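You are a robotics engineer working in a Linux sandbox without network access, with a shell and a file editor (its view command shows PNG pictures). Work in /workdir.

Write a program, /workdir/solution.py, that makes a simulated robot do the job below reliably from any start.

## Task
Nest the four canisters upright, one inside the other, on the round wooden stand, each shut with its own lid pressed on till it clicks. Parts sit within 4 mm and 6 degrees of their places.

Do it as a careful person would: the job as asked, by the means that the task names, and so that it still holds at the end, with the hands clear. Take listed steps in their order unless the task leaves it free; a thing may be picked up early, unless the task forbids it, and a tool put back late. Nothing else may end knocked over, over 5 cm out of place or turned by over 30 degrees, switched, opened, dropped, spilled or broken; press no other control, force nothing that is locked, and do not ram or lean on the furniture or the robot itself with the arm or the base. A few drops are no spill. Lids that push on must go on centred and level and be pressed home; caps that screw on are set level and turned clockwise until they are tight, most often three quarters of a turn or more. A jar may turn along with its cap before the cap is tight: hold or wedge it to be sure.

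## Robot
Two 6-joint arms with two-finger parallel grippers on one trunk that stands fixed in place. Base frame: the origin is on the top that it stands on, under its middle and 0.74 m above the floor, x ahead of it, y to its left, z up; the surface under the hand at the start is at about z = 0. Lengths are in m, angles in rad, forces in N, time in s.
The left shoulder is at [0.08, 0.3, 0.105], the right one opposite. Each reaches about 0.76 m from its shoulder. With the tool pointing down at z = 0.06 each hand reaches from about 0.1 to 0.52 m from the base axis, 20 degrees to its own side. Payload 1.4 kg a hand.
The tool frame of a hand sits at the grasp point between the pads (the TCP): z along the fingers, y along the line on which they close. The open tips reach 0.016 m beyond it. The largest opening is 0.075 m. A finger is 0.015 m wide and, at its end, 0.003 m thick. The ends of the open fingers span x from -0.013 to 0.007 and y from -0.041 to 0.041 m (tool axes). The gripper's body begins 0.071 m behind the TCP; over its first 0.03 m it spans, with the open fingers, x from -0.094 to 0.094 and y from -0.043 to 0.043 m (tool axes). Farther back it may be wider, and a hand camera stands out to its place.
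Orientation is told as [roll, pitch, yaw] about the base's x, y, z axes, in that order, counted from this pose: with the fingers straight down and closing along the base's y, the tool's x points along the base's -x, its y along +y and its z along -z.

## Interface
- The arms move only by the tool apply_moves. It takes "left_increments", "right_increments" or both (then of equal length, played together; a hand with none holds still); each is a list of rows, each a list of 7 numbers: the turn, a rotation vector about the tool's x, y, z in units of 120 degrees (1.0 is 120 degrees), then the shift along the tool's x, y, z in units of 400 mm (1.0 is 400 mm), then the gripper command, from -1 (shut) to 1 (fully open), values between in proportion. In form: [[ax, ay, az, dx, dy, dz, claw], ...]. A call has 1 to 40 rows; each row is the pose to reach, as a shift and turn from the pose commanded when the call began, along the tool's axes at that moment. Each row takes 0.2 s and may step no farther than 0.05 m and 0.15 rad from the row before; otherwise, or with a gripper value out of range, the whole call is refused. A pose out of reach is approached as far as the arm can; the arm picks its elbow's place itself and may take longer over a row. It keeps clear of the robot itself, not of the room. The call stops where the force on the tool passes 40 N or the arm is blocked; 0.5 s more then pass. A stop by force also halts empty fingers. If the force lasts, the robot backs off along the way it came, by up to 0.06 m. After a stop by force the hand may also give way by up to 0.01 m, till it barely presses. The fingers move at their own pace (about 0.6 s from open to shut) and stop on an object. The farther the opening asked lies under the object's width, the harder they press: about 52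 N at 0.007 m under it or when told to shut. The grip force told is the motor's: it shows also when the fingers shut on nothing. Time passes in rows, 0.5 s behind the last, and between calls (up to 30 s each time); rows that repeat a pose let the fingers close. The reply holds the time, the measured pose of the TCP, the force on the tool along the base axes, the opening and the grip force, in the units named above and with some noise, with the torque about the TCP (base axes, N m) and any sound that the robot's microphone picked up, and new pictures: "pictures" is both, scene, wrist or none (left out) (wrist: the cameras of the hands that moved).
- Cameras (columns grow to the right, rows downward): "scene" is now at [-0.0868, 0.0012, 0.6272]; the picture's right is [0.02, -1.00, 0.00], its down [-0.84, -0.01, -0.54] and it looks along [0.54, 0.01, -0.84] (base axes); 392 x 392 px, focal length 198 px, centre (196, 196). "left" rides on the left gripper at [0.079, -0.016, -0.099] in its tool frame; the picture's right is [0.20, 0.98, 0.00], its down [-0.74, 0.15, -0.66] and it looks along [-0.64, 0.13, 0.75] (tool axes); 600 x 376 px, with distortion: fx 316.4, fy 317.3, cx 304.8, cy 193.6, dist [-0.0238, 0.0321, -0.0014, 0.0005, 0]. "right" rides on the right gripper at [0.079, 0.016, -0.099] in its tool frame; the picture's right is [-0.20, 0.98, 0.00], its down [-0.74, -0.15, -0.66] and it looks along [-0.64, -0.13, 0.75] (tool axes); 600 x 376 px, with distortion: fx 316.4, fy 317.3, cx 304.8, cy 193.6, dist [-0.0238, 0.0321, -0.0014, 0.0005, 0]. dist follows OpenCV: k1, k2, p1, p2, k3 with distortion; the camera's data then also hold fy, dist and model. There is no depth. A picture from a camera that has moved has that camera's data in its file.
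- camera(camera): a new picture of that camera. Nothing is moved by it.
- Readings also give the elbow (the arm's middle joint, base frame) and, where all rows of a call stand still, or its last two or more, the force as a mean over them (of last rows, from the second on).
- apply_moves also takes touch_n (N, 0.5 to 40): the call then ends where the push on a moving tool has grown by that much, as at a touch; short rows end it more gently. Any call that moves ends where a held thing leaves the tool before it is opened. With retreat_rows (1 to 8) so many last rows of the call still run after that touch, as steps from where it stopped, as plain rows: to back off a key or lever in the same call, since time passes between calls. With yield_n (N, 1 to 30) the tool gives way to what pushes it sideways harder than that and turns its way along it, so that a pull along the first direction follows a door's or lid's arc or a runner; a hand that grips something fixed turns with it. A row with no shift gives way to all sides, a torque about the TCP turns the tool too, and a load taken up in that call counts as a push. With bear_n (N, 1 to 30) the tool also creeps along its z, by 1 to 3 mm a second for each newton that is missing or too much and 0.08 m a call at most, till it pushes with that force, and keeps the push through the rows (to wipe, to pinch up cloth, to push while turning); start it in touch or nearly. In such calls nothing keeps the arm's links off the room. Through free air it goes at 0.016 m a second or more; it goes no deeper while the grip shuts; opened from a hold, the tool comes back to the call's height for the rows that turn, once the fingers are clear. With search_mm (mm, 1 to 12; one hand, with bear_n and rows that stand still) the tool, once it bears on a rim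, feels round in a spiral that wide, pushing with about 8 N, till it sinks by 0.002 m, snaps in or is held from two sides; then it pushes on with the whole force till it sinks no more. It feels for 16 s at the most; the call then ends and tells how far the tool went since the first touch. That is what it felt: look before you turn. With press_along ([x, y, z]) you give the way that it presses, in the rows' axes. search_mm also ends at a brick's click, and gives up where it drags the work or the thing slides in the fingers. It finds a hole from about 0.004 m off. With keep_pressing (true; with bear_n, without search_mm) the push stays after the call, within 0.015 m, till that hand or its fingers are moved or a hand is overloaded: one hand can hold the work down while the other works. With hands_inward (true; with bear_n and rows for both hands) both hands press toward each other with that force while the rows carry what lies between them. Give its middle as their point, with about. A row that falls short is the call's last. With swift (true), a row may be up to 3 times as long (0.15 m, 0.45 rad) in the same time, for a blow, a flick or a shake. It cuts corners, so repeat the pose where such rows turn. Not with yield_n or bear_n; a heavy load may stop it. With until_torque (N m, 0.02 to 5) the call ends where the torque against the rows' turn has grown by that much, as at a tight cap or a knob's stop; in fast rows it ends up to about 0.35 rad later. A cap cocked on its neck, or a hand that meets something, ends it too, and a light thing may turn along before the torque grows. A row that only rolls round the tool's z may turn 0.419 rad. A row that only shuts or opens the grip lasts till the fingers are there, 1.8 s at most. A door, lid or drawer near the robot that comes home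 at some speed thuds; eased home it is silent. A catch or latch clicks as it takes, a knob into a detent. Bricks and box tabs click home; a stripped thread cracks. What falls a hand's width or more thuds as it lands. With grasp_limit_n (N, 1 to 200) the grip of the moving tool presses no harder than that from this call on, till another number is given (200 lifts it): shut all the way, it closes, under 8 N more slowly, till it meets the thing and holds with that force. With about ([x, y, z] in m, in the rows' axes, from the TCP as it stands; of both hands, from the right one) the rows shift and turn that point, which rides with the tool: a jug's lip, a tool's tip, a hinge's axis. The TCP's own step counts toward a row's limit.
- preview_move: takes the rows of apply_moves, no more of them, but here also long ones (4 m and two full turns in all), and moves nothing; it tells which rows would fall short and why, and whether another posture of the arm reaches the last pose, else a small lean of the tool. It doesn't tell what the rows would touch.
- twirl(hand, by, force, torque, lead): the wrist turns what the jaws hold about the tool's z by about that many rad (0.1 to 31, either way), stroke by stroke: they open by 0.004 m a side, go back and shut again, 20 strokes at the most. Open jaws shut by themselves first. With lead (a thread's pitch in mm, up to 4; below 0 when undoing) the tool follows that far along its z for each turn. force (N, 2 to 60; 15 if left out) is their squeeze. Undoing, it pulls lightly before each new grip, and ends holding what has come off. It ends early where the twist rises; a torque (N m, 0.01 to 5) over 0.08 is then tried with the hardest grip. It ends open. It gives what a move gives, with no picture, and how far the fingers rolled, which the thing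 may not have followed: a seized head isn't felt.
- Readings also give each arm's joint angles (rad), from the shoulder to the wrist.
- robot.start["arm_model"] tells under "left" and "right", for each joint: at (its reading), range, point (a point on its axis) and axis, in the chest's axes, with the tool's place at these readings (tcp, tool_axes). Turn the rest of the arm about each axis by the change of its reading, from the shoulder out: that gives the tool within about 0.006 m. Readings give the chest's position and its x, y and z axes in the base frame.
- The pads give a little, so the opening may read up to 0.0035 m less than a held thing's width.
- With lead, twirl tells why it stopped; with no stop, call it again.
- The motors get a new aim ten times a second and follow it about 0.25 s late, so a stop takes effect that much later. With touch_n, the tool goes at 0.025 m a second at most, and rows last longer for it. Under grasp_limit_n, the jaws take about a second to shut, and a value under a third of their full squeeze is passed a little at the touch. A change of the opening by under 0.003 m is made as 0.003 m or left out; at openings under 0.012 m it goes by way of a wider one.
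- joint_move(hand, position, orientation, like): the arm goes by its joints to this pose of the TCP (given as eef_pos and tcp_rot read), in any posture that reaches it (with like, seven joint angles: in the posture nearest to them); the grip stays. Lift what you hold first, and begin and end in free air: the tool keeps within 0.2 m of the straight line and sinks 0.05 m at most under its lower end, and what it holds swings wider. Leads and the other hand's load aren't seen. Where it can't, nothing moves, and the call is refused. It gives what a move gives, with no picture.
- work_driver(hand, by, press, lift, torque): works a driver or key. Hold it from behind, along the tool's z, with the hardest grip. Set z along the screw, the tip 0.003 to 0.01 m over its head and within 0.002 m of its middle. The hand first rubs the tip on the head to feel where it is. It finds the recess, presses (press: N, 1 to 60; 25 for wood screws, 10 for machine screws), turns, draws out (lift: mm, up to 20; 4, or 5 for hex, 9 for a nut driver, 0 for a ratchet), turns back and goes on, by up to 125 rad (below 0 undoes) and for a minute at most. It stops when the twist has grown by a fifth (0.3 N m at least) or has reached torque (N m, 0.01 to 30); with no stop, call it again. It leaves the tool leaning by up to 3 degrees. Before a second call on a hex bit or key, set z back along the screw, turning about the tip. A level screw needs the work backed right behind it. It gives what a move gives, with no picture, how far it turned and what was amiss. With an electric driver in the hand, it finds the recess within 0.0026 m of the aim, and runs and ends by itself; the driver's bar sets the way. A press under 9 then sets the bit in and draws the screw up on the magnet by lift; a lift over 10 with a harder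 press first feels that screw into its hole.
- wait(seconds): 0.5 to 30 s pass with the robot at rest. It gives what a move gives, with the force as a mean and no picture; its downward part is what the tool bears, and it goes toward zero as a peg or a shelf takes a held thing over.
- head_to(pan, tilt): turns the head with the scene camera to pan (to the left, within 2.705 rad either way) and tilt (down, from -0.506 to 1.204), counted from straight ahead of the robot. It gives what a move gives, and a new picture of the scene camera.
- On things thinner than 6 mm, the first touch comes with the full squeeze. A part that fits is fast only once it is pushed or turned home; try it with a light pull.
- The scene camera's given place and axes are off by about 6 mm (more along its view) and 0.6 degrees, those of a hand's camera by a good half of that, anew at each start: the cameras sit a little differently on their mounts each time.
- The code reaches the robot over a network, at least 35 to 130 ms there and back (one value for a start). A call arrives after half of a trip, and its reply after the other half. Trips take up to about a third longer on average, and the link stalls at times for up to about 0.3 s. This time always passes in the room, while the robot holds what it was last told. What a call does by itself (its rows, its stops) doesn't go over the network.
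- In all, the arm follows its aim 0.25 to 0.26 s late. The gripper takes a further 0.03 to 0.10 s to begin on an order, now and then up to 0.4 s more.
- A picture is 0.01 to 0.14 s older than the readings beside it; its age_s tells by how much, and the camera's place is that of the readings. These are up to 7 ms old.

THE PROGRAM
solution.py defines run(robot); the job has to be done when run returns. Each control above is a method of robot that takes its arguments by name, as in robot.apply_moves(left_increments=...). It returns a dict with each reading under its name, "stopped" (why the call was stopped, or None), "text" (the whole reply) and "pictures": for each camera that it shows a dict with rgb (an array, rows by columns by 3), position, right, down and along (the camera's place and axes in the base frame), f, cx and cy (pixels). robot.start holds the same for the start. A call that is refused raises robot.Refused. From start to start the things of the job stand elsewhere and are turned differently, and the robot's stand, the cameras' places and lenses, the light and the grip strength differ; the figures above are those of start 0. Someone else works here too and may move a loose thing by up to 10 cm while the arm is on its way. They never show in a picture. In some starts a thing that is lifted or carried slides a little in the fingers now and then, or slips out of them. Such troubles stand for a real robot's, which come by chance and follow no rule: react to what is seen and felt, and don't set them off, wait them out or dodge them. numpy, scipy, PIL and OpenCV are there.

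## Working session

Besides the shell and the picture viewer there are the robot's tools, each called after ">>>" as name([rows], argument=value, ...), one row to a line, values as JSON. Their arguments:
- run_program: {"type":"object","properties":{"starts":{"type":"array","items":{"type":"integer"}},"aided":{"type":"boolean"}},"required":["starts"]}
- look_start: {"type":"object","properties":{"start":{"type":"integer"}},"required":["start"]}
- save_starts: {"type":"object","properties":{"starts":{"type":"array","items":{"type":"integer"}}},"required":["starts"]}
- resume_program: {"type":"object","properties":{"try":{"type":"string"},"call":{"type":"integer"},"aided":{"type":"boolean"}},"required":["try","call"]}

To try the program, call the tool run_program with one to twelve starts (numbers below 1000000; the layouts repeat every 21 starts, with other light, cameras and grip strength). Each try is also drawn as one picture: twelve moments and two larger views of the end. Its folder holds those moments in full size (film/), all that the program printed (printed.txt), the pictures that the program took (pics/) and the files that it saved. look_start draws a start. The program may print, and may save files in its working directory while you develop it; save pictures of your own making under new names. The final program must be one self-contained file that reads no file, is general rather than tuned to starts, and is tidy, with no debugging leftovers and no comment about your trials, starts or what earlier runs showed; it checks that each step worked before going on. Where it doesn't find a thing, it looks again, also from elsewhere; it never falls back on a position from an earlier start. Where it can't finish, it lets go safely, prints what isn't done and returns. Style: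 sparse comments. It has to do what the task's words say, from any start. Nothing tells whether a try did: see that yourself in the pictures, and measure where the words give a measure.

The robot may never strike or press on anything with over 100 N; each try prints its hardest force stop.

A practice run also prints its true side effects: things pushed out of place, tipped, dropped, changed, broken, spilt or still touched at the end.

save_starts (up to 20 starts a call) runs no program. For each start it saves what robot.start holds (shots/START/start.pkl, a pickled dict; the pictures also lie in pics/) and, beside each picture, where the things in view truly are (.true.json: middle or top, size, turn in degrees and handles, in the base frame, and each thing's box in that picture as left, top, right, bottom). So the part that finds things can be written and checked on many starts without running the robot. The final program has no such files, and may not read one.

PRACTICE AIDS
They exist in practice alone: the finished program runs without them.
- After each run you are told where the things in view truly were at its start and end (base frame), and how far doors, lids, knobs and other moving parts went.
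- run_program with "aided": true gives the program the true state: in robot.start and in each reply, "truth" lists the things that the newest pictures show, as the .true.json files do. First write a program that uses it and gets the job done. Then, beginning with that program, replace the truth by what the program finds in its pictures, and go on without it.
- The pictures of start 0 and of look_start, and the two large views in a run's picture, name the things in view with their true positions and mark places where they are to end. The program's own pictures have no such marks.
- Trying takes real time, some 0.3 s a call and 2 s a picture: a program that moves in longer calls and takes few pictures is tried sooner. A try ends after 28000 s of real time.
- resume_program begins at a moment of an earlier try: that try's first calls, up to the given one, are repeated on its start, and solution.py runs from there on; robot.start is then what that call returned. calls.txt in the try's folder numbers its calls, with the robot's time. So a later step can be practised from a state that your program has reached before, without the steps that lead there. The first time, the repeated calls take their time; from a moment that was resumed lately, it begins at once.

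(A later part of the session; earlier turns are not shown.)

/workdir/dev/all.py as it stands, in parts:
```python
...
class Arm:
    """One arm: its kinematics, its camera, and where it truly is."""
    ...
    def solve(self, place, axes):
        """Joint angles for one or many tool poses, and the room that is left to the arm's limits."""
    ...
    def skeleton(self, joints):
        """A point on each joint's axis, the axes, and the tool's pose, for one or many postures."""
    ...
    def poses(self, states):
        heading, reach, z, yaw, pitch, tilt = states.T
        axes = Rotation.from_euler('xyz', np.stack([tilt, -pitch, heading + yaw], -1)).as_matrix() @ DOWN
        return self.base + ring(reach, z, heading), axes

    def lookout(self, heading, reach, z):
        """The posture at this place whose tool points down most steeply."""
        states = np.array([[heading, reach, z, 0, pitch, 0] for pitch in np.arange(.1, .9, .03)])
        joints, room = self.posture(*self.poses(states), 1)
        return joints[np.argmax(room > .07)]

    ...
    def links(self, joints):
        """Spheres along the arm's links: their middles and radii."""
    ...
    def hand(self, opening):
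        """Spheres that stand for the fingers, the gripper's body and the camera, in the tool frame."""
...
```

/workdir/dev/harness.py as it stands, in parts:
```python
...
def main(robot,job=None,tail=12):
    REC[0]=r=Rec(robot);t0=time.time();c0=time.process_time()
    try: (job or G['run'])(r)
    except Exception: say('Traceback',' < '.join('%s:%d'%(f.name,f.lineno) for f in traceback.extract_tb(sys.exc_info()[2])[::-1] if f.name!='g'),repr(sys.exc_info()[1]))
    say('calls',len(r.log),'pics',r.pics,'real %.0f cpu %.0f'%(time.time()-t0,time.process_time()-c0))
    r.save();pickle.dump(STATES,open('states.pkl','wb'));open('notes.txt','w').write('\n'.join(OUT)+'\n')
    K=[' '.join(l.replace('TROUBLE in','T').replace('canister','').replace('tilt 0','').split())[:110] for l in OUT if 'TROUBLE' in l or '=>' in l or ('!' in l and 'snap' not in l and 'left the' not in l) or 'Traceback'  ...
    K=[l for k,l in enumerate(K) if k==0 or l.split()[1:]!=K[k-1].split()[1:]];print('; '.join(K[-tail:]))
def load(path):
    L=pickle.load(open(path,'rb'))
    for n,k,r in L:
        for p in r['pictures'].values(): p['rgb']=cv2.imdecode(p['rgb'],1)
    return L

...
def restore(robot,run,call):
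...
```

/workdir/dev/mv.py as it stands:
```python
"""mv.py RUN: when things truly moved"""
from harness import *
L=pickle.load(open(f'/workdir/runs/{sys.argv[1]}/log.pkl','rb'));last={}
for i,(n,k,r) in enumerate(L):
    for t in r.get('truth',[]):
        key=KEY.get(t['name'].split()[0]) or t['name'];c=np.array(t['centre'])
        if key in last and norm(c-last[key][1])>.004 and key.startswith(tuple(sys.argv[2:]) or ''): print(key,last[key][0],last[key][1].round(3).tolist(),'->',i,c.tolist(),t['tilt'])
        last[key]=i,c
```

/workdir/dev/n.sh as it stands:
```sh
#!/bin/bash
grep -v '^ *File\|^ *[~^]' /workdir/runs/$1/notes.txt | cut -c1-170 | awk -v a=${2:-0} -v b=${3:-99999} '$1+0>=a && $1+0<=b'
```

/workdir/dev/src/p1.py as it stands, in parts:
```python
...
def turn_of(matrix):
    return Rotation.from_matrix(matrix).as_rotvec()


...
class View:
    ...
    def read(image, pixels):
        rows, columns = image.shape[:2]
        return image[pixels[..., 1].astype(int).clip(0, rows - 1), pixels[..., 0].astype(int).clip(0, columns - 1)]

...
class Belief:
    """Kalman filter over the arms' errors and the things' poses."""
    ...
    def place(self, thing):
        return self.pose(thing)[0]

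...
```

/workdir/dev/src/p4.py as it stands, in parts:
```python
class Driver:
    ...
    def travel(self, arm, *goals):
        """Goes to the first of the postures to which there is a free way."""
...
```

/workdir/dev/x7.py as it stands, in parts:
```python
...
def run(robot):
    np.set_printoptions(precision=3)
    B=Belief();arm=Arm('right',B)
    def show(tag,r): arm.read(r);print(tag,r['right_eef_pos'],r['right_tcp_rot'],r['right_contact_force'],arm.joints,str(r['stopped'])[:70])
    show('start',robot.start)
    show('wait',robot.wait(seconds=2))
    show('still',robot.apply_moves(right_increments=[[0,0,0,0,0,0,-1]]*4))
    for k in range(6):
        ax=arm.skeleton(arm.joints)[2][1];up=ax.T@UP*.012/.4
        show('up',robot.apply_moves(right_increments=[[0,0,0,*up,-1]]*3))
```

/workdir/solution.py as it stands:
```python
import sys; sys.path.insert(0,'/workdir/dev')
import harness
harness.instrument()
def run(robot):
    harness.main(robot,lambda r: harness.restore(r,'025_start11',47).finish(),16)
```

```bash
cd /workdir/dev && ./n.sh 030_start11 47 150; python mv.py 030_start11 tea tiny | head -30; ./n.sh 030_start11 225 285 | grep -v park
```

```text
 47 advance tiny lid tea
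 47 park left
 47 fetch right tea p0.90 y0 -0.386 [ 463.8 -635.     0. ]
 51     see tea+47/50/5.2
 54     see tea+42/50/3.5
 57    ! stopped in row 30 (right hand): the held thing left the tool; the commanded pose is now the measured one None
 57    TROUBLE in fetch the tea canister slipped out
 59 inspect tea
 59 park left
 62     see tea+62/75/56.2
 62 advance tiny lid tea
 62 park left
 62 pick right tea p0.60 y-0 -0.569
 65     see tea+60/63/2.8
 68     see tea+62/60/0.5
 72     see tea+47/45/2.0
 72     held [  6.6  -1.1 -33.6  -6.3   6.7] planned [  6.6   0.  -34. ] w 58.4 lag [ 1.9 12.   5.2  0.9  0.8  5.3]
 72 deliver right [  80. -100.    0.]
 76     see tea+70/56/3.7 sug+73/53/2.6 cof+67/42/3.7 lar+62/84/2.8
 79     let go 
 81 advance tiny lid tea
 81 park left
 81 pick right tiny lid p0.60 y-0 2.914
 86     see tin+55/80/2.7
 89     see tin+54/79/0.4
 93     see tin+45/45/0.7
 93     held [  6.9   0.1 -28.4   1.5   3.2] planned [  6.6   0.  -30.5] w 22.8 lag [  1.6  -6.9 -13.3  14.8   6.6  -3.1]
 93 deliver right tea
 96     see tin+61/72/0.3 tea+51/8/1.6 sug+73/55/0.9 cof+57/54/0.1
 98     see tin+61/65/0.2 tea+51/41/0.4 sug+72/57/0.4 cof+66/63/1.1 lar+62/85/0.6
103     see tin+60/71/0.1 tea+47/1/0.6 sug+75/49/1.0 lar+63/84/1.3
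107     bear 3.0 z 63.2 [  75.8 -104.1] [0.8, -1.7, 3.7]
108     bear 6.0 z 62.5 [  75.8 -104.5] [0.0, -0.2, 5.7]
109     bear 10.0 z 60.9 [  76.2 -105.5] [-0.6, 0.5, 9.8]
110     bear 14.0 z 59.9 [  75.6 -107.3] [0.6, -0.8, 11.4]
111     bear 18.0 z 59.9 [  75.8 -107.1] [-0.6, -1.9, 11.9]
112     bear 22.0 z 59.9 [  75.8 -107.1] [0.7, -1.0, 12.1]
113     bear 26.0 z 59.9 [  75.8 -107.1] [1.1, -0.5, 12.0]
114     bear 30.0 z 59.9 [  75.9 -107.1] [-0.4, -1.1, 11.9]
115     bear 34.0 z 59.9 [  75.9 -107.1] [-0.3, -0.6, 11.0]
116     bear 0.0 z 118.5 [ 79.  -56.9] [1.0, 0.8, -0.6]
117     bear 0.0 z 190.0 [ 79.1 -26.7] [0.7, 0.4, -1.0]
117    TROUBLE in deliver the tiny lid did not click
117 unload right
117 deliver right tea
119    TROUBLE in deliver the hand is held up
120 unload right
120 deliver right tea
122     MISS tea 19/16/10.9 off by 13
122     see tin+59/69/0.4 tea-19/16/10.9 sug+74/60/0.4 cof+48/69/1.7
122    TROUBLE in deliver the tea canister is not where it was
122 unload right
122 deliver right [320. -80.   0.]
125     see tin+56/62/0.3 lar+59/87/1.7 cof+63/50/0.9
128     let go [241.6  20.7   0.7]
130 inspect tea
130 park left
132     see tea+64/47/10.1 sug+66/66/2.8 cof+64/42/2.7 lar+63/89/1.2
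132 advance tiny lid tea
132 park left
132 pick right tiny lid p0.05 y-0 0.003
135     see tin+58/81/0.7 lar+66/91/2.5 sta+55/41/0.9
138     see tin+57/66/0.4 lar+64/88/0.5 sta+60/19/0.5
142     see tin+52/65/0.3 lar+67/91/0.6 sta+58/41/0.7
142     held [  1.1   0.  -30.7  -0.9   1.6] planned [  1.    0.  -30.1] w 22.5 lag [ -3.1  -9.7 -10.2   8.3  -1.3  -0.4]
142 deliver right tea
145     see tin+55/34/0.2 tea+43/12/1.6 sug+66/27/2.6
147     see tin+54/61/0.2 tea+56/44/1.5 sug+55/33/2.6 cof+67/31/1.4 sta+56/66/1.8
tea canister 8 [0.744, -0.571, 0.021] -> 9 [0.752, -0.577, 0.033] 48
tea canister 9 [0.752, -0.577, 0.033] -> 10 [0.561, -0.604, 0.021] 0
tea canister 23 [0.561, -0.603, 0.021] -> 24 [0.561, -0.603, 0.064] 0
tea canister 25 [0.561, -0.603, 0.064] -> 26 [0.529, -0.253, 0.163] 0
tea canister 26 [0.529, -0.253, 0.163] -> 27 [0.163, -0.091, 0.182] 3
tea canister 27 [0.163, -0.091, 0.182] -> 28 [0.086, -0.098, 0.064] 1
tea canister 29 [0.086, -0.098, 0.064] -> 30 [0.085, -0.097, 0.024] 1
tiny lid 44 [0.088, 0.116, 0.014] -> 45 [0.087, 0.115, 0.043] 1
tiny lid 46 [0.087, 0.115, 0.043] -> 47 [0.172, -0.031, 0.2] 1
tiny lid 47 [0.172, -0.031, 0.2] -> 48 [0.077, -0.091, 0.08] 0
tiny lid 49 [0.077, -0.091, 0.08] -> 50 [0.096, -0.099, 0.082] 1
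tiny lid 51 [0.096, -0.1, 0.082] -> 52 [0.086, -0.099, 0.077] 0
tiny lid 53 [0.086, -0.099, 0.077] -> 54 [0.086, -0.098, 0.07] 0
tiny lid 54 [0.086, -0.098, 0.07] -> 55 [0.086, -0.098, 0.066] 0
tiny lid 56 [0.086, -0.098, 0.066] -> 57 [0.086, -0.099, 0.061] 0
tiny lid 58 [0.086, -0.099, 0.061] -> 59 [0.085, -0.097, 0.049] 0
tea canister 68 [0.085, -0.098, 0.021] -> 69 [0.086, -0.088, 0.021] 0
tiny lid 68 [0.086, -0.098, 0.049] -> 69 [0.088, -0.047, 0.106] 17
tiny lid 69 [0.088, -0.047, 0.106] -> 70 [0.088, -0.013, 0.182] 35
tiny lid 70 [0.088, -0.013, 0.182] -> 71 [0.078, -0.048, 0.144] 18
tiny lid 71 [0.078, -0.048, 0.144] -> 72 [0.077, -0.028, 0.218] 36
tiny lid 73 [0.077, -0.027, 0.218] -> 74 [0.076, -0.096, 0.076] 1
tiny lid 75 [0.076, -0.096, 0.076] -> 76 [0.157, -0.076, 0.181] 3
tiny lid 76 [0.157, -0.076, 0.181] -> 77 [0.326, -0.075, 0.059] 1
tiny lid 78 [0.326, -0.075, 0.059] -> 79 [0.327, -0.074, 0.019] 1
tiny lid 79 [0.327, -0.074, 0.019] -> 80 [0.326, -0.075, 0.015] 0
tiny lid 93 [0.326, -0.075, 0.014] -> 94 [0.324, -0.075, 0.042] 1
tiny lid 95 [0.324, -0.075, 0.043] -> 96 [0.165, -0.051, 0.184] 14
tiny lid 96 [0.165, -0.051, 0.184] -> 97 [0.08, -0.081, 0.08] 0
tiny lid 98 [0.08, -0.081, 0.08] -> 99 [0.102, -0.156, 0.079] 1
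226     see sma+61/71/0.1 cof+42/0/1.7 lar+61/91/1.1
232     bear 3.0 z 91.4 [145.7  -6. ] [0.7, 0.6, 3.7]
233     bear 6.0 z 91.0 [145.4  -6. ] [1.4, 0.8, 6.3]
234     bear 10.0 z 90.3 [145.1  -6.6] [0.8, 0.2, 10.3]
235     bear 14.0 z 88.4 [144.4  -8.3] [0.8, 0.1, 12.8]
236    ! None snap
236     bear 18.0 z 85.5 [144.2  -9.6] [1.3, 1.4, 16.2]
237     bear 0.0 z 88.5 [145.4  -6.4] [1.7, 2.5, 3.1]
238     bear 0.0 z 88.6 [146.1  -6.5] [1.1, 0.4, 1.7]
239     let go [ 0.3 -0.4 58.4]
241     shut coffee
241 advance coffee sugar
241 pick right coffee p0.33 y-0 1.286
244     see cof+65/93/1.0 lar+66/95/0.7
247     see cof+56/47/0.4 lar+65/95/0.7
251     see cof+61/28/0.1 lar+65/93/1.3
251     held [  3.7  -0.2 -90.   -0.9  -2.7] planned [  3.9   0.  -91.9] w 22.5 lag [ 1.8  1.3 -1.5  3.   0.1 -2.3]
251 deliver right sugar
253     see cof+58/56/0.3 sug+58/57/1.1
257     see cof+73/93/0.2 sug+65/84/1.3 sta+57/68/1.7 lar+63/94/0.4
261     let go [0.8 0.2 4.1]
263 advance coffee sugar
265     check coffee true [ 4. -6.  4.] tilt 0 believed [ 3.2 -5.8  4. ]
265     see cof+74/92/6.8 sug+66/86/0.9 sta+59/57/1.3 lar+65/93/0.8
268     see cof+68/86/0.4 sug+66/90/0.4 sta+58/55/0.8 lar+65/92/0.6
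270     see cof+68/82/0.3 sug+66/86/0.3 sta+57/55/0.3 lar+64/90/0.5
276     let go [ 0.2 -0.9  3.9]
278 advance coffee sugar
280     check coffee true [ 1. -2.  4.] tilt 0 believed [ 0.3 -1.5  4. ]
280     see cof+77/90/0.4 sug+66/89/1.0 sta+59/57/2.1 lar+65/93/1.8
280     => coffee [ 1. -2.  4.] tilt 0 nudges 1
280 advance medium lid sugar
280 pick right medium lid p0.33 y-0 -0.238
283     see med+62/89/0.3
```

```bash
cd /workdir/dev && python - <<'E'
from harness import *
L=load('/workdir/runs/030_start11/log.pkl')
B=Belief();arm=Arm('right',B)
np.set_printoptions(precision=3)
def tr(r,n): return [(t['centre'],t['tilt']) for t in r.get('truth',[]) if t['name'].startswith(n)]
for i in [55,56,57,109,110,111,112,115,116,117]:
    n,k,r=L[i-47];arm.read(r)
    print(i,n,r['right_gripper_width'],r['right_grip_force'],arm.joints,r['text'][:330].replace('\n',' '))
for i in range(252,265):
    n,k,r=L[i-47];arm.read(r)
    print(i,n,len(k.get('right_increments',[])),r['right_gripper_width'],r['right_eef_pos'],r['right_contact_force'],tr(r,'coffee'),tr(r,'sugar'),r['text'][:100].replace('\n',' '))
E
```

```text
55 apply_moves 0.026 0.1 [-0.462  1.172  0.707  0.369  1.496  1.544] 
56 apply_moves 0.0032 14.2 [-0.46   1.177  0.708  0.363  1.501  1.544] 
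57 apply_moves 0.0009 0.1 [-0.846  0.498  1.878 -0.041  1.208  1.28 ] 
109 apply_moves 0.0228 13.0 [ 1.584 -0.689  2.574  0.692  1.805  0.412] 
110 apply_moves 0.0228 13.4 [ 1.586 -0.695  2.578  0.697  1.804  0.413] 
111 apply_moves 0.0228 13.0 [ 1.585 -0.694  2.578  0.696  1.804  0.414] 
112 apply_moves 0.0228 13.1 [ 1.585 -0.694  2.578  0.696  1.804  0.414] 
115 apply_moves 0.0228 12.5 [ 1.585 -0.694  2.578  0.696  1.804  0.413] 
116 apply_moves 0.0228 13.3 [ 1.597 -0.773  2.527  0.511  1.849  0.408] 
117 apply_moves 0.0228 13.0 [ 1.618 -0.865  2.497  0.312  1.894  0.392] 
252 apply_moves 14 0.0225 [0.1263, -0.0657, 0.2097] [1.9, 1.0, -0.7] [([0.129, -0.065, 0.151], 0)] [([0.212, -0.166, 0.048], 0)] 
253 apply_moves 1 0.0225 [0.1265, -0.0655, 0.2098] [0.4, -0.1, -0.6] [([0.129, -0.065, 0.151], 0)] [([0.212, -0.166, 0.048], 0)] 
254 apply_moves 24 0.0225 [0.2083, -0.1651, 0.2117] [0.7, 2.6, 1.8] [([0.211, -0.165, 0.155], 0)] [([0.212, -0.166, 0.048], 0)] 
255 apply_moves 2 0.0225 [0.2083, -0.1651, 0.2116] [0.7, 1.7, 0.3] [([0.211, -0.165, 0.155], 0)] [([0.212, -0.166, 0.048], 0)] 
256 apply_moves 15 0.0225 [0.2092, -0.1653, 0.1081] [0.0, 2.1, 1.7] [([0.212, -0.166, 0.051], 0)] [([0.212, -0.166, 0.048], 0)] 
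257 apply_moves 1 0.0225 [0.2092, -0.1653, 0.1081] [0.8, 2.3, 0.3] [([0.212, -0.166, 0.051], 0)] [([0.212, -0.166, 0.048], 0)] 
258 apply_moves 3 0.0225 [0.2091, -0.1649, 0.1026] [0.4, 0.7, -0.6] [([0.212, -0.166, 0.045], 0)] [([0.212, -0.166, 0.048], 0)] 
259 apply_moves 3 0.0225 [0.2087, -0.165, 0.0958] [0.6, 0.7, 1.6] [([0.212, -0.166, 0.039], 0)] [([0.212, -0.166, 0.048], 0)] 
260 apply_moves 6 0.0225 [0.2099, -0.1651, 0.0959] [0.1, 0.9, 1.8] [([0.213, -0.166, 0.039], 0)] [([0.212, -0.166, 0.048], 0)] 
261 apply_moves 1 0.0446 [0.2102, -0.1646, 0.0957] [-0.3, -0.8, 0.7] [([0.216, -0.172, 0.039], 0)] [([0.212, -0.166, 0.048], 0)] 
262 apply_moves 16 0.0444 [0.2122, -0.1661, 0.2043] [-2.0, -1.2, -3.6] [([0.216, -0.172, 0.039], 0)] [([0.212, -0.166, 0.048], 0)] 
263 joint_move 0 0.0444 [0.2122, -0.1661, 0.2043] [0.2, -0.6, -1.2] [([0.216, -0.172, 0.039], 0)] [([0.212, -0.166, 0.048], 0)] 
264 apply_moves 7 0.0444 [0.213, -0.1642, 0.1742] [-0.4, 0.8, 1.0] [([0.216, -0.172, 0.039], 0)] [([0.212, -0.166, 0.048], 0)] 
```

```bash
cd /workdir/dev && cat > x7.py <<'E'
import sys; sys.path.insert(0,'/workdir/dev')
import harness
from harness import *
def run(robot):
    L=load('/workdir/runs/030_start11/log.pkl')
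    for i in (110,111):
        k=L[i-47][1];print('PREVIEW',robot.preview_move(right_increments=k['right_increments']))
        r=robot.apply_moves(**k);print(r['text'][:900].replace('\n',' | '));print([x for x in r if 'right' not in x and 'left' not in x])
E
cp x7.py ../solution.py
```

```text
(no output)
```

>>> resume_program(try="030_start11", call=109, aided=true)

```text
start 11: the program ran to its end; ended at 294 s after 4 calls; force stops 0; side effects: nest tea lid is still touched; picture: runs/031_start11/film.png
truly, at the start (base frame, m): wooden stand middle [0.424, -0.213, 0.011], turned -137.0 degrees; flour canister middle [0.312, -0.459, 0.062], turned -140.0 degrees; sugar canister middle [0.212, -0.166, 0.048], turned 138.0 degrees; coffee canister middle [0.152, 0.002, 0.035], turned 163.0 degrees; tea canister middle [0.741, -0.571, 0.021], turned -26.0 degrees; large canister lid middle [0.354, 0.055, 0.014], turned 15.0 degrees; medium canister lid middle [0.541, -0.408, 0.014], turned -42.0 degrees; small canister lid middle [0.745, -0.333, 0.014], turned 166.0 degrees; tiny canister lid middle [0.088, 0.117, 0.014], turned 87.0 degrees
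truly, at the end (base frame, m): wooden stand middle [0.424, -0.213, 0.011], turned -137.0 degrees; flour canister middle [0.312, -0.459, 0.062], turned -140.0 degrees; sugar canister middle [0.212, -0.166, 0.048], turned 138.0 degrees; coffee canister middle [0.152, 0.002, 0.035], turned 163.0 degrees; tea canister middle [0.085, -0.098, 0.021], turned 81.0 degrees; large canister lid middle [0.354, 0.055, 0.014], turned 15.0 degrees; medium canister lid middle [0.541, -0.408, 0.014], turned -42.0 degrees; small canister lid middle [0.745, -0.333, 0.014], turned 166.0 degrees; tiny canister lid middle [0.085, -0.098, 0.049], turned -15.0 degrees
 the last pose from here; it does with the tool turned by [-0.105, -0.227, -0.087] rad about the base axes)", 'truth': [{'name': 'wooden stand', 'centre': [0.424, -0.213, 0.011], 'size': [0.196, 0.196, 0.022], 'yaw': -137.0, 'tilt': 0, 'foot_top_z': [0.0, 0.022]}, {'name': 'flour canister', 'centre': [0.312, -0.459, 0.062], 'size': [0.156, 0.156, 0.123], 'yaw': -140.0, 'tilt': 0, 'foot_top_z': [0.0, 0.123]}, {'name': 'sugar canister', 'centre': [0.212, -0.166, 0.048], 'size': [0.124, 0.124, 0.096], 'yaw': 138.0, 'tilt': 0, 'foot_top_z': [0.0, 0.096]}, {'name': 'coffee canister', 'centre': [0.152, 0.002, 0.035], 'size': [0.092, 0.092, 0.069], 'yaw': 163.0, 'tilt': 0, 'foot_top_z': [0.0, 0.069]}, {'name': 'tea canister', 'centre': [0.085, -0.098, 0.021], 'size': [0.06, 0.06, 0.042], 'yaw': 81.0, 'tilt': 0, 'foot_top_z': [0.0, 0.042]}, {'name': 'large canister lid', 'centre': [0.354, 0.055, 0.014], 'size': [0.164, 0.164, 0.028], 'yaw': 15.0, 'tilt': 0, 'foot_top_z': [0.0, 0.028]}, {'name': 'medium canister lid', 'centre': [0.541, -0.408, 0.014], 'size': [0.132, 0.132, 0.028], 'yaw': -42.0, 'tilt': 0, 'foot_top_z': [0.0, 0.028]},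 {'name': 'small canister lid', 'centre': [0.745, -0.333, 0.014], 'size': [0.1, 0.1, 0.028], 'yaw': 166.0, 'tilt': 0, 'foot_top_z': [0.0, 0.028]}, {'name': 'tiny canister lid', 'centre': [0.085, -0.098, 0.049], 'size': [0.068, 0.068, 0.028], 'yaw': -15.0, 'tilt': 0, 'foot_top_z': [0.035, 0.063]}], 'pictures': {}}
time_s: 293.5 | left_eef_pos: [0.0418, 0.5202, 0.2097] | left_tcp_rot: [0.002, -0.246, 1.649] | left_contact_force: [0.2, 0.4, 0.4] | left_torque: [-0.02, 0.02, 0.01] | left_gripper_width: 0.075 | left_grip_force: 0.0 | left_joint angles: [-1.651, -0.194, 0.0, 1.642, 1.447, 1.573, -0.002] | left_elbow: [0.062, 0.269, 0.3641] | right_eef_pos: [0.0788, -0.103, 0.065] | right_tcp_rot: [0.04, -0.602, 1.089] | right_contact_force: [-0.4, 0.5, 12.6] | right_torque: [-0.02, -0.03, 0.0] | right_gripper_width: 0.0228 | right_grip_force: 12.8 | right_joint angles: [1.585, -0.693, 0.0, 2.578, 0.695, 1.806, 0.415] | right_elbow: [0.0619, -0.449, 0.3078] | right hand out of reach, approached as far as the arm can: row 1 (row 1: the arm would meet the robot's body; short by 0.018 m and 0.07 rad) | right joints allow a turn about the tool's z of: [0.873, 0.0] | chest position: [-0.0, 0.0, 0.1048] | chest axes: [[1.0, 0.0, 0.0], [0.0, 1.0, 0.
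['stopped', 'text', 'time_s', 'chest position', 'chest axes', 'head pan, tilt', 'truth', 'pictures']
```

```bash
cd /workdir/dev && cat > x7.py <<'E'
import sys; sys.path.insert(0,'/workdir/dev')
import harness
from harness import *
def job(r):
    w=harness.restore(r,'025_start11',47);arm=w.arms[1];rng=np.random.default_rng(1);R=[]
    for h in (0.,1.4,-1.):
        w.travel(arm,arm.lookout(h,.26,.2))
        while sum(x[0]==h for x in R)<70:
            st=np.array([[h+rng.uniform(-.25,.25),rng.uniform(.08,.3),rng.uniform(-.06,.2),rng.uniform(-1.2,1.2)*rng.random(),rng.uniform(-.3,.7),0]])
            pl,ax=arm.poses(st);j,room=arm.solve(pl,ax)
            if room[0]<.02: continue
            o,f=arm.skeleton(arm.command)[2]
            row=np.r_[turn_of(f.T@ax[0])/(2*np.pi/3),(pl[0]-o)@f/.4,-.4]
            t=r.r.preview_move(right_increments=[row.tolist()])['text']
            R.append((h,j[0],t))
    pickle.dump(R,open('probe.pkl','wb'))
def run(robot): harness.main(robot,job)
E
cp x7.py ../solution.py
```

```text
(no output)
```

>>> resume_program(try="025_start11", call=47, aided=true)

```text
start 11: the program ran to its end; ended at 198 s after 218 calls; force stops 0; side effects: none; picture: runs/032_start11/film.png
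truly, at the start (base frame, m): wooden stand middle [0.424, -0.213, 0.011], turned -137.0 degrees; flour canister middle [0.312, -0.459, 0.062], turned -140.0 degrees; sugar canister middle [0.212, -0.166, 0.048], turned 138.0 degrees; coffee canister middle [0.152, 0.002, 0.035], turned 163.0 degrees; tea canister middle [0.741, -0.571, 0.021], turned -26.0 degrees; large canister lid middle [0.354, 0.055, 0.014], turned 15.0 degrees; medium canister lid middle [0.541, -0.408, 0.014], turned -42.0 degrees; small canister lid middle [0.745, -0.333, 0.014], turned 166.0 degrees; tiny canister lid middle [0.088, 0.117, 0.014], turned 87.0 degrees
truly, at the end (base frame, m): wooden stand middle [0.424, -0.213, 0.011], turned -137.0 degrees; flour canister middle [0.312, -0.459, 0.062], turned -140.0 degrees; sugar canister middle [0.212, -0.166, 0.048], turned 138.0 degrees; coffee canister middle [0.152, 0.002, 0.035], turned 163.0 degrees; tea canister middle [0.741, -0.571, 0.021], turned -26.0 degrees; large canister lid middle [0.354, 0.055, 0.014], turned 15.0 degrees; medium canister lid middle [0.541, -0.408, 0.014], turned -42.0 degrees; small canister lid middle [0.745, -0.333, 0.014], turned 166.0 degrees; tiny canister lid middle [0.088, 0.117, 0.014], turned 87.0 degrees
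55 calls 9 pics 0 real 46 cpu 1
```

```bash
cd /workdir/dev && python - <<'E'
from harness import *
import re,collections
R=pickle.load(open('/workdir/runs/032_start11/probe.pkl','rb'))
B=Belief();arm=Arm('right',B)
print(collections.Counter(re.sub(r'[-\d.]+','#',t)[:150] for h,j,t in R).most_common(8))
out=[]
for h,j,t in R:
    pl,ax=arm.skeleton(j)[2];mid,rad=arm.hand(.0225);H=pl+mid@ax.T
    def gaps(points, place, radius, top):
        aside, above = np.hypot(points[..., 0] - place[0], points[..., 1] - place[1]) - radius, points[..., 2] - top
        return np.where((aside > 0) & (above > 0), np.hypot(aside, above), np.maximum(aside, above))
    g=gaps(H,arm.base,.055,.16)-rad;lk,lr=arm.links(j)
    pole=min((gaps(H,np.zeros(3),.05,1)-rad).min(),(gaps(lk,np.zeros(3),.05,1)-lr).min())
    out.append((round(g.min()*1e3),round(pole*1e3),round(H[g.argmin(),2]*1e3),round((H[:,2]-rad).min()*1e3),h,'BODY' if 'body' in t else 'other' if 'short' in t and 'none' not in t else ''))
for o in sorted(out):
    if o[0]<45 or o[-1]: print(o,end=' ')
E
```

```text
[('every row is in reach', 149), ("right hand would fall short: row # (row #: the arm would meet the robot's body; short by # m and # rad; no clear posture reaches the last pose from he", 58), ("right hand would fall short: row # (row #: the arm would meet the robot's body; short by # m and # rad; another posture of the arm reaches the last po", 3)]
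(-62, 116, 60, 5, 1.4, 'BODY') (-61, 80, 16, -67, -1.0, 'BODY') (-57, 82, 77, -14, -1.0, 'BODY') (-52, 12, 89, 16, -1.0, 'BODY') (-45, 87, 79, -17, 1.4, 'BODY') (-44, 69, 23, -22, -1.0, 'BODY') (-43, 204, 123, 22, 0.0, 'BODY') (-41, 146, 137, 86, 0.0, 'BODY') (-40, 117, 130, 58, 1.4, 'BODY') (-37, 183, 87, -3, 0.0, 'BODY') (-36, 188, 145, 52, 0.0, 'BODY') (-36, 190, 110, 66, 0.0, 'BODY') (-35, 83, 130, 81, -1.0, 'BODY') (-35, 174, 146, 100, 0.0, 'BODY') (-34, 118, 145, 93, 1.4, 'BODY') (-31, 26, 88, 15, -1.0, 'BODY') (-30, 74, 114, -13, 1.4, 'BODY') (-30, 127, 116, 2, -1.0, 'BODY') (-26, 158, 28, -15, 0.0, 'BODY') (-25, 59, 101, 29, -1.0, 'BODY') (-25, 185, 156, 70, 0.0, '') (-23, 88, 36, -24, 1.4, 'BODY') (-23, 189, 60, -10, 0.0, 'BODY') (-22, 33, 95, 5, -1.0, 'BODY') (-22, 206, 73, 0, 0.0, 'BODY') (-19, 91, 132, 42, 1.4, 'BODY') (-19, 165, 82, -40, -1.0, 'BODY') (-19, 200, 60, -51, 0.0, 'BODY') (-19, 201, 162, 119, 0.0, '') (-18, 199, 131, 27, 0.0, 'BODY') (-12, 50, 169, 74, 1.4, '') (-12, 70, 169, 69, -1.0, '') (-10, 184, 117, 38, 0.0, 'BODY') (-9, 38, 172, 85, -1.0, 'BODY') (-8, 68, 136, 68, -1.0, 'BODY') (-6, 109, 115, 24, -1.0, 'BODY') (-6, 202, 116, 27, 0.0, 'BODY') (0, 113, 181, 119, 1.4, 'BODY') (0, 148, 181, 55, -1.0, 'BODY') (0, 168, 165, 47, -1.0, '') (1, 52, 182, 61, 1.4, 'BODY') (1, 205, 128, 32, 0.0, 'BODY') (2, 130, 183, 70, -1.0, '') (3, 66, 100, 17, 1.4, 'BODY') (5, 63, 66, -35, -1.0, 'BODY') (5, 91, 87, 22, -1.0, 'BODY') (6, 45, 174, 87, 1.4, '') (6, 74, 160, 63, 1.4, '') (8, 206, 66, -51, 0.0, 'BODY') (10, 81, 167, 113, 1.4, '') (10, 196, 112, -22, 0.0, 'BODY') (11, 27, 60, -7, 1.4, '') (13, 59, 194, 105, -1.0, '') (13, 203, 150, 92, 0.0, 'BODY') (14, 50, 119, -10, 1.4, '') (14, 190, 167, 63, 0.0, '') (15, 97, 32, -53, -1.0, 'BODY') (20, 158, 139, 33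, -1.0, '') (21, 80, 186, 105, 1.4, '') (21, 119, 33, -22, -1.0, 'BODY') (21, 204, 202, 109, 0.0, '') (22, 43, 172, 149, -1.0, '') (23, 57, 195, 135, 1.4, '') (23, 60, 125, 62, 1.4, '') (23, 206, 93, -21, 0.0, '') (24, 192, 158, 69, 0.0, '') (27, 68, 204, 110, 1.4, '') (27, 79, 208, 118, -1.0, '') (28, 85, 74, 31, -1.0, '') (29, 49, 74, -27, 1.4, 'BODY') (29, 194, 93, 90, 0.0, '') (29, 206, 86, -41, 0.0, '') (31, 203, 212, 142, 0.0, '') (31, 206, 142, 12, 0.0, '') (33, 157, 109, 18, -1.0, '') (33, 181, 40, -5, 0.0, '') (34, 11, 177, 169, -1.0, '') (34, 123, 88, 7, -1.0, '') (35, 7, 142, 13, 1.4, 'BODY') (36, 19, 211, 103, 1.4, '') (36, 195, 195, 133, 0.0, '') (36, 206, 55, -59, -1.0, '') (37, 17, 140, 12, 1.4, '') (37, 205, 218, 133, 0.0, '') (38, 104, 25, -24, -1.0, '') (38, 205, 11, -33, 0.0, '') (39, 206, 44, -71, 0.0, '') (41, 37, 209, 94, 1.4, '') (42, 167, 205, 100, -1.0, '') (42, 197, -17, -68, 0.0, '') (43, 95, 224, 166, 1.4, '') (43, 115, 190, 128, -1.0, '') (44, 107, 225, 121, -1.0, '') (46, 45, -10, -67, 1.4, 'BODY') (47, -25, 86, 30, 1.4, 'BODY') (47, 78, 63, -32, 1.4, 'BODY') (64, 76, 27, -13, 1.4, 'BODY') (70, -48, -19, -74, 1.4, 'BODY') (89, -21, 132, 7, 1.4, 'BODY') (100, -22, 126, 13, 1.4, 'BODY') (106, -56, 199, 110, 1.4, 'BODY') (108, 22, 51, -46, 1.4, 'BODY') (117, -12, 107, -15, 1.4, 'BODY') (129, -67, 146, 20, 1.4, 'BODY') (136, -19, 147, 32, 1.4, 'BODY') (142, -46, 126, -6, 1.4, 'BODY') (157, -7, -6, -57, 1.4, 'BODY') 
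```

```bash
cd /workdir/dev && python - <<'E'
from harness import *
R=pickle.load(open('/workdir/runs/032_start11/probe.pkl','rb'))
B=Belief();arm=Arm('right',B)
def gaps(points, place, radius, top):
    aside, above = np.hypot(points[..., 0] - place[0], points[..., 1] - place[1]) - radius, points[..., 2] - top
    return np.where((aside > 0) & (above > 0), np.hypot(aside, above), np.maximum(aside, above))
out=[]
for h,j,t in R:
    pl,ax=arm.skeleton(j)[2];mid,rad=arm.hand(.0225);H=pl+mid@ax.T
    g=(gaps(H,arm.base,.055,.16)-rad).min();pole=(gaps(H,np.zeros(3),.05,1)-rad).min()
    if g>.022 and pole>.005 and h==1.4:
        low=H[:,2]-rad<.03
        out.append(('body' in t,round(g*1e3),round(pole*1e3),(H[H[:,2].argmin()]*1e3).round().tolist(),round((H[low,0]-rad[low]).min()*1e3) if low.any() else None))
for o in sorted(out,key=lambda o:o[3][2])[:28]: print(o)
E
```

```text
(True, 46, 45, [134.0, -70.0, -67.0], 49)
(False, 65, 43, [109.0, -99.0, -51.0], -1)
(True, 108, 22, [101.0, -86.0, -46.0], -37)
(True, 47, 78, [112.0, -150.0, -32.0], -33)
(True, 29, 49, [112.0, -145.0, -27.0], 59)
(False, 77, 34, [59.0, -100.0, -18.0], 33)
(False, 62, 73, [159.0, -106.0, -15.0], 125)
(True, 64, 76, [169.0, -73.0, -13.0], 50)
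(False, 112, 39, [128.0, -20.0, -8.0], 120)
(False, 175, 36, [171.0, -14.0, -8.0], 113)
(False, 107, 67, [122.0, -80.0, -8.0], 113)
(False, 113, 61, [157.0, -50.0, 2.0], 127)
(False, 92, 18, [120.0, -70.0, 9.0], 92)
(False, 118, 33, [131.0, -42.0, 11.0], 104)
(False, 37, 27, [75.0, -148.0, 12.0], 46)
(False, 57, 71, [158.0, -78.0, 12.0], 129)
(True, 35, 20, [92.0, -151.0, 13.0], 62)
(False, 124, 26, [127.0, -30.0, 24.0], 100)
(False, 120, 42, [134.0, -13.0, 27.0], 132)
(False, 23, 60, [136.0, -100.0, 62.0], None)
(False, 82, 32, [101.0, -92.0, 75.0], None)
(False, 41, 37, [93.0, -149.0, 94.0], None)
(False, 36, 19, [71.0, -153.0, 103.0], None)
(False, 53, 51, [147.0, -61.0, 107.0], None)
(False, 27, 68, [104.0, -160.0, 110.0], None)
(False, 64, 73, [104.0, -165.0, 131.0], None)
(False, 57, 42, [73.0, -169.0, 132.0], None)
(False, 23, 57, [88.0, -147.0, 135.0], None)
```

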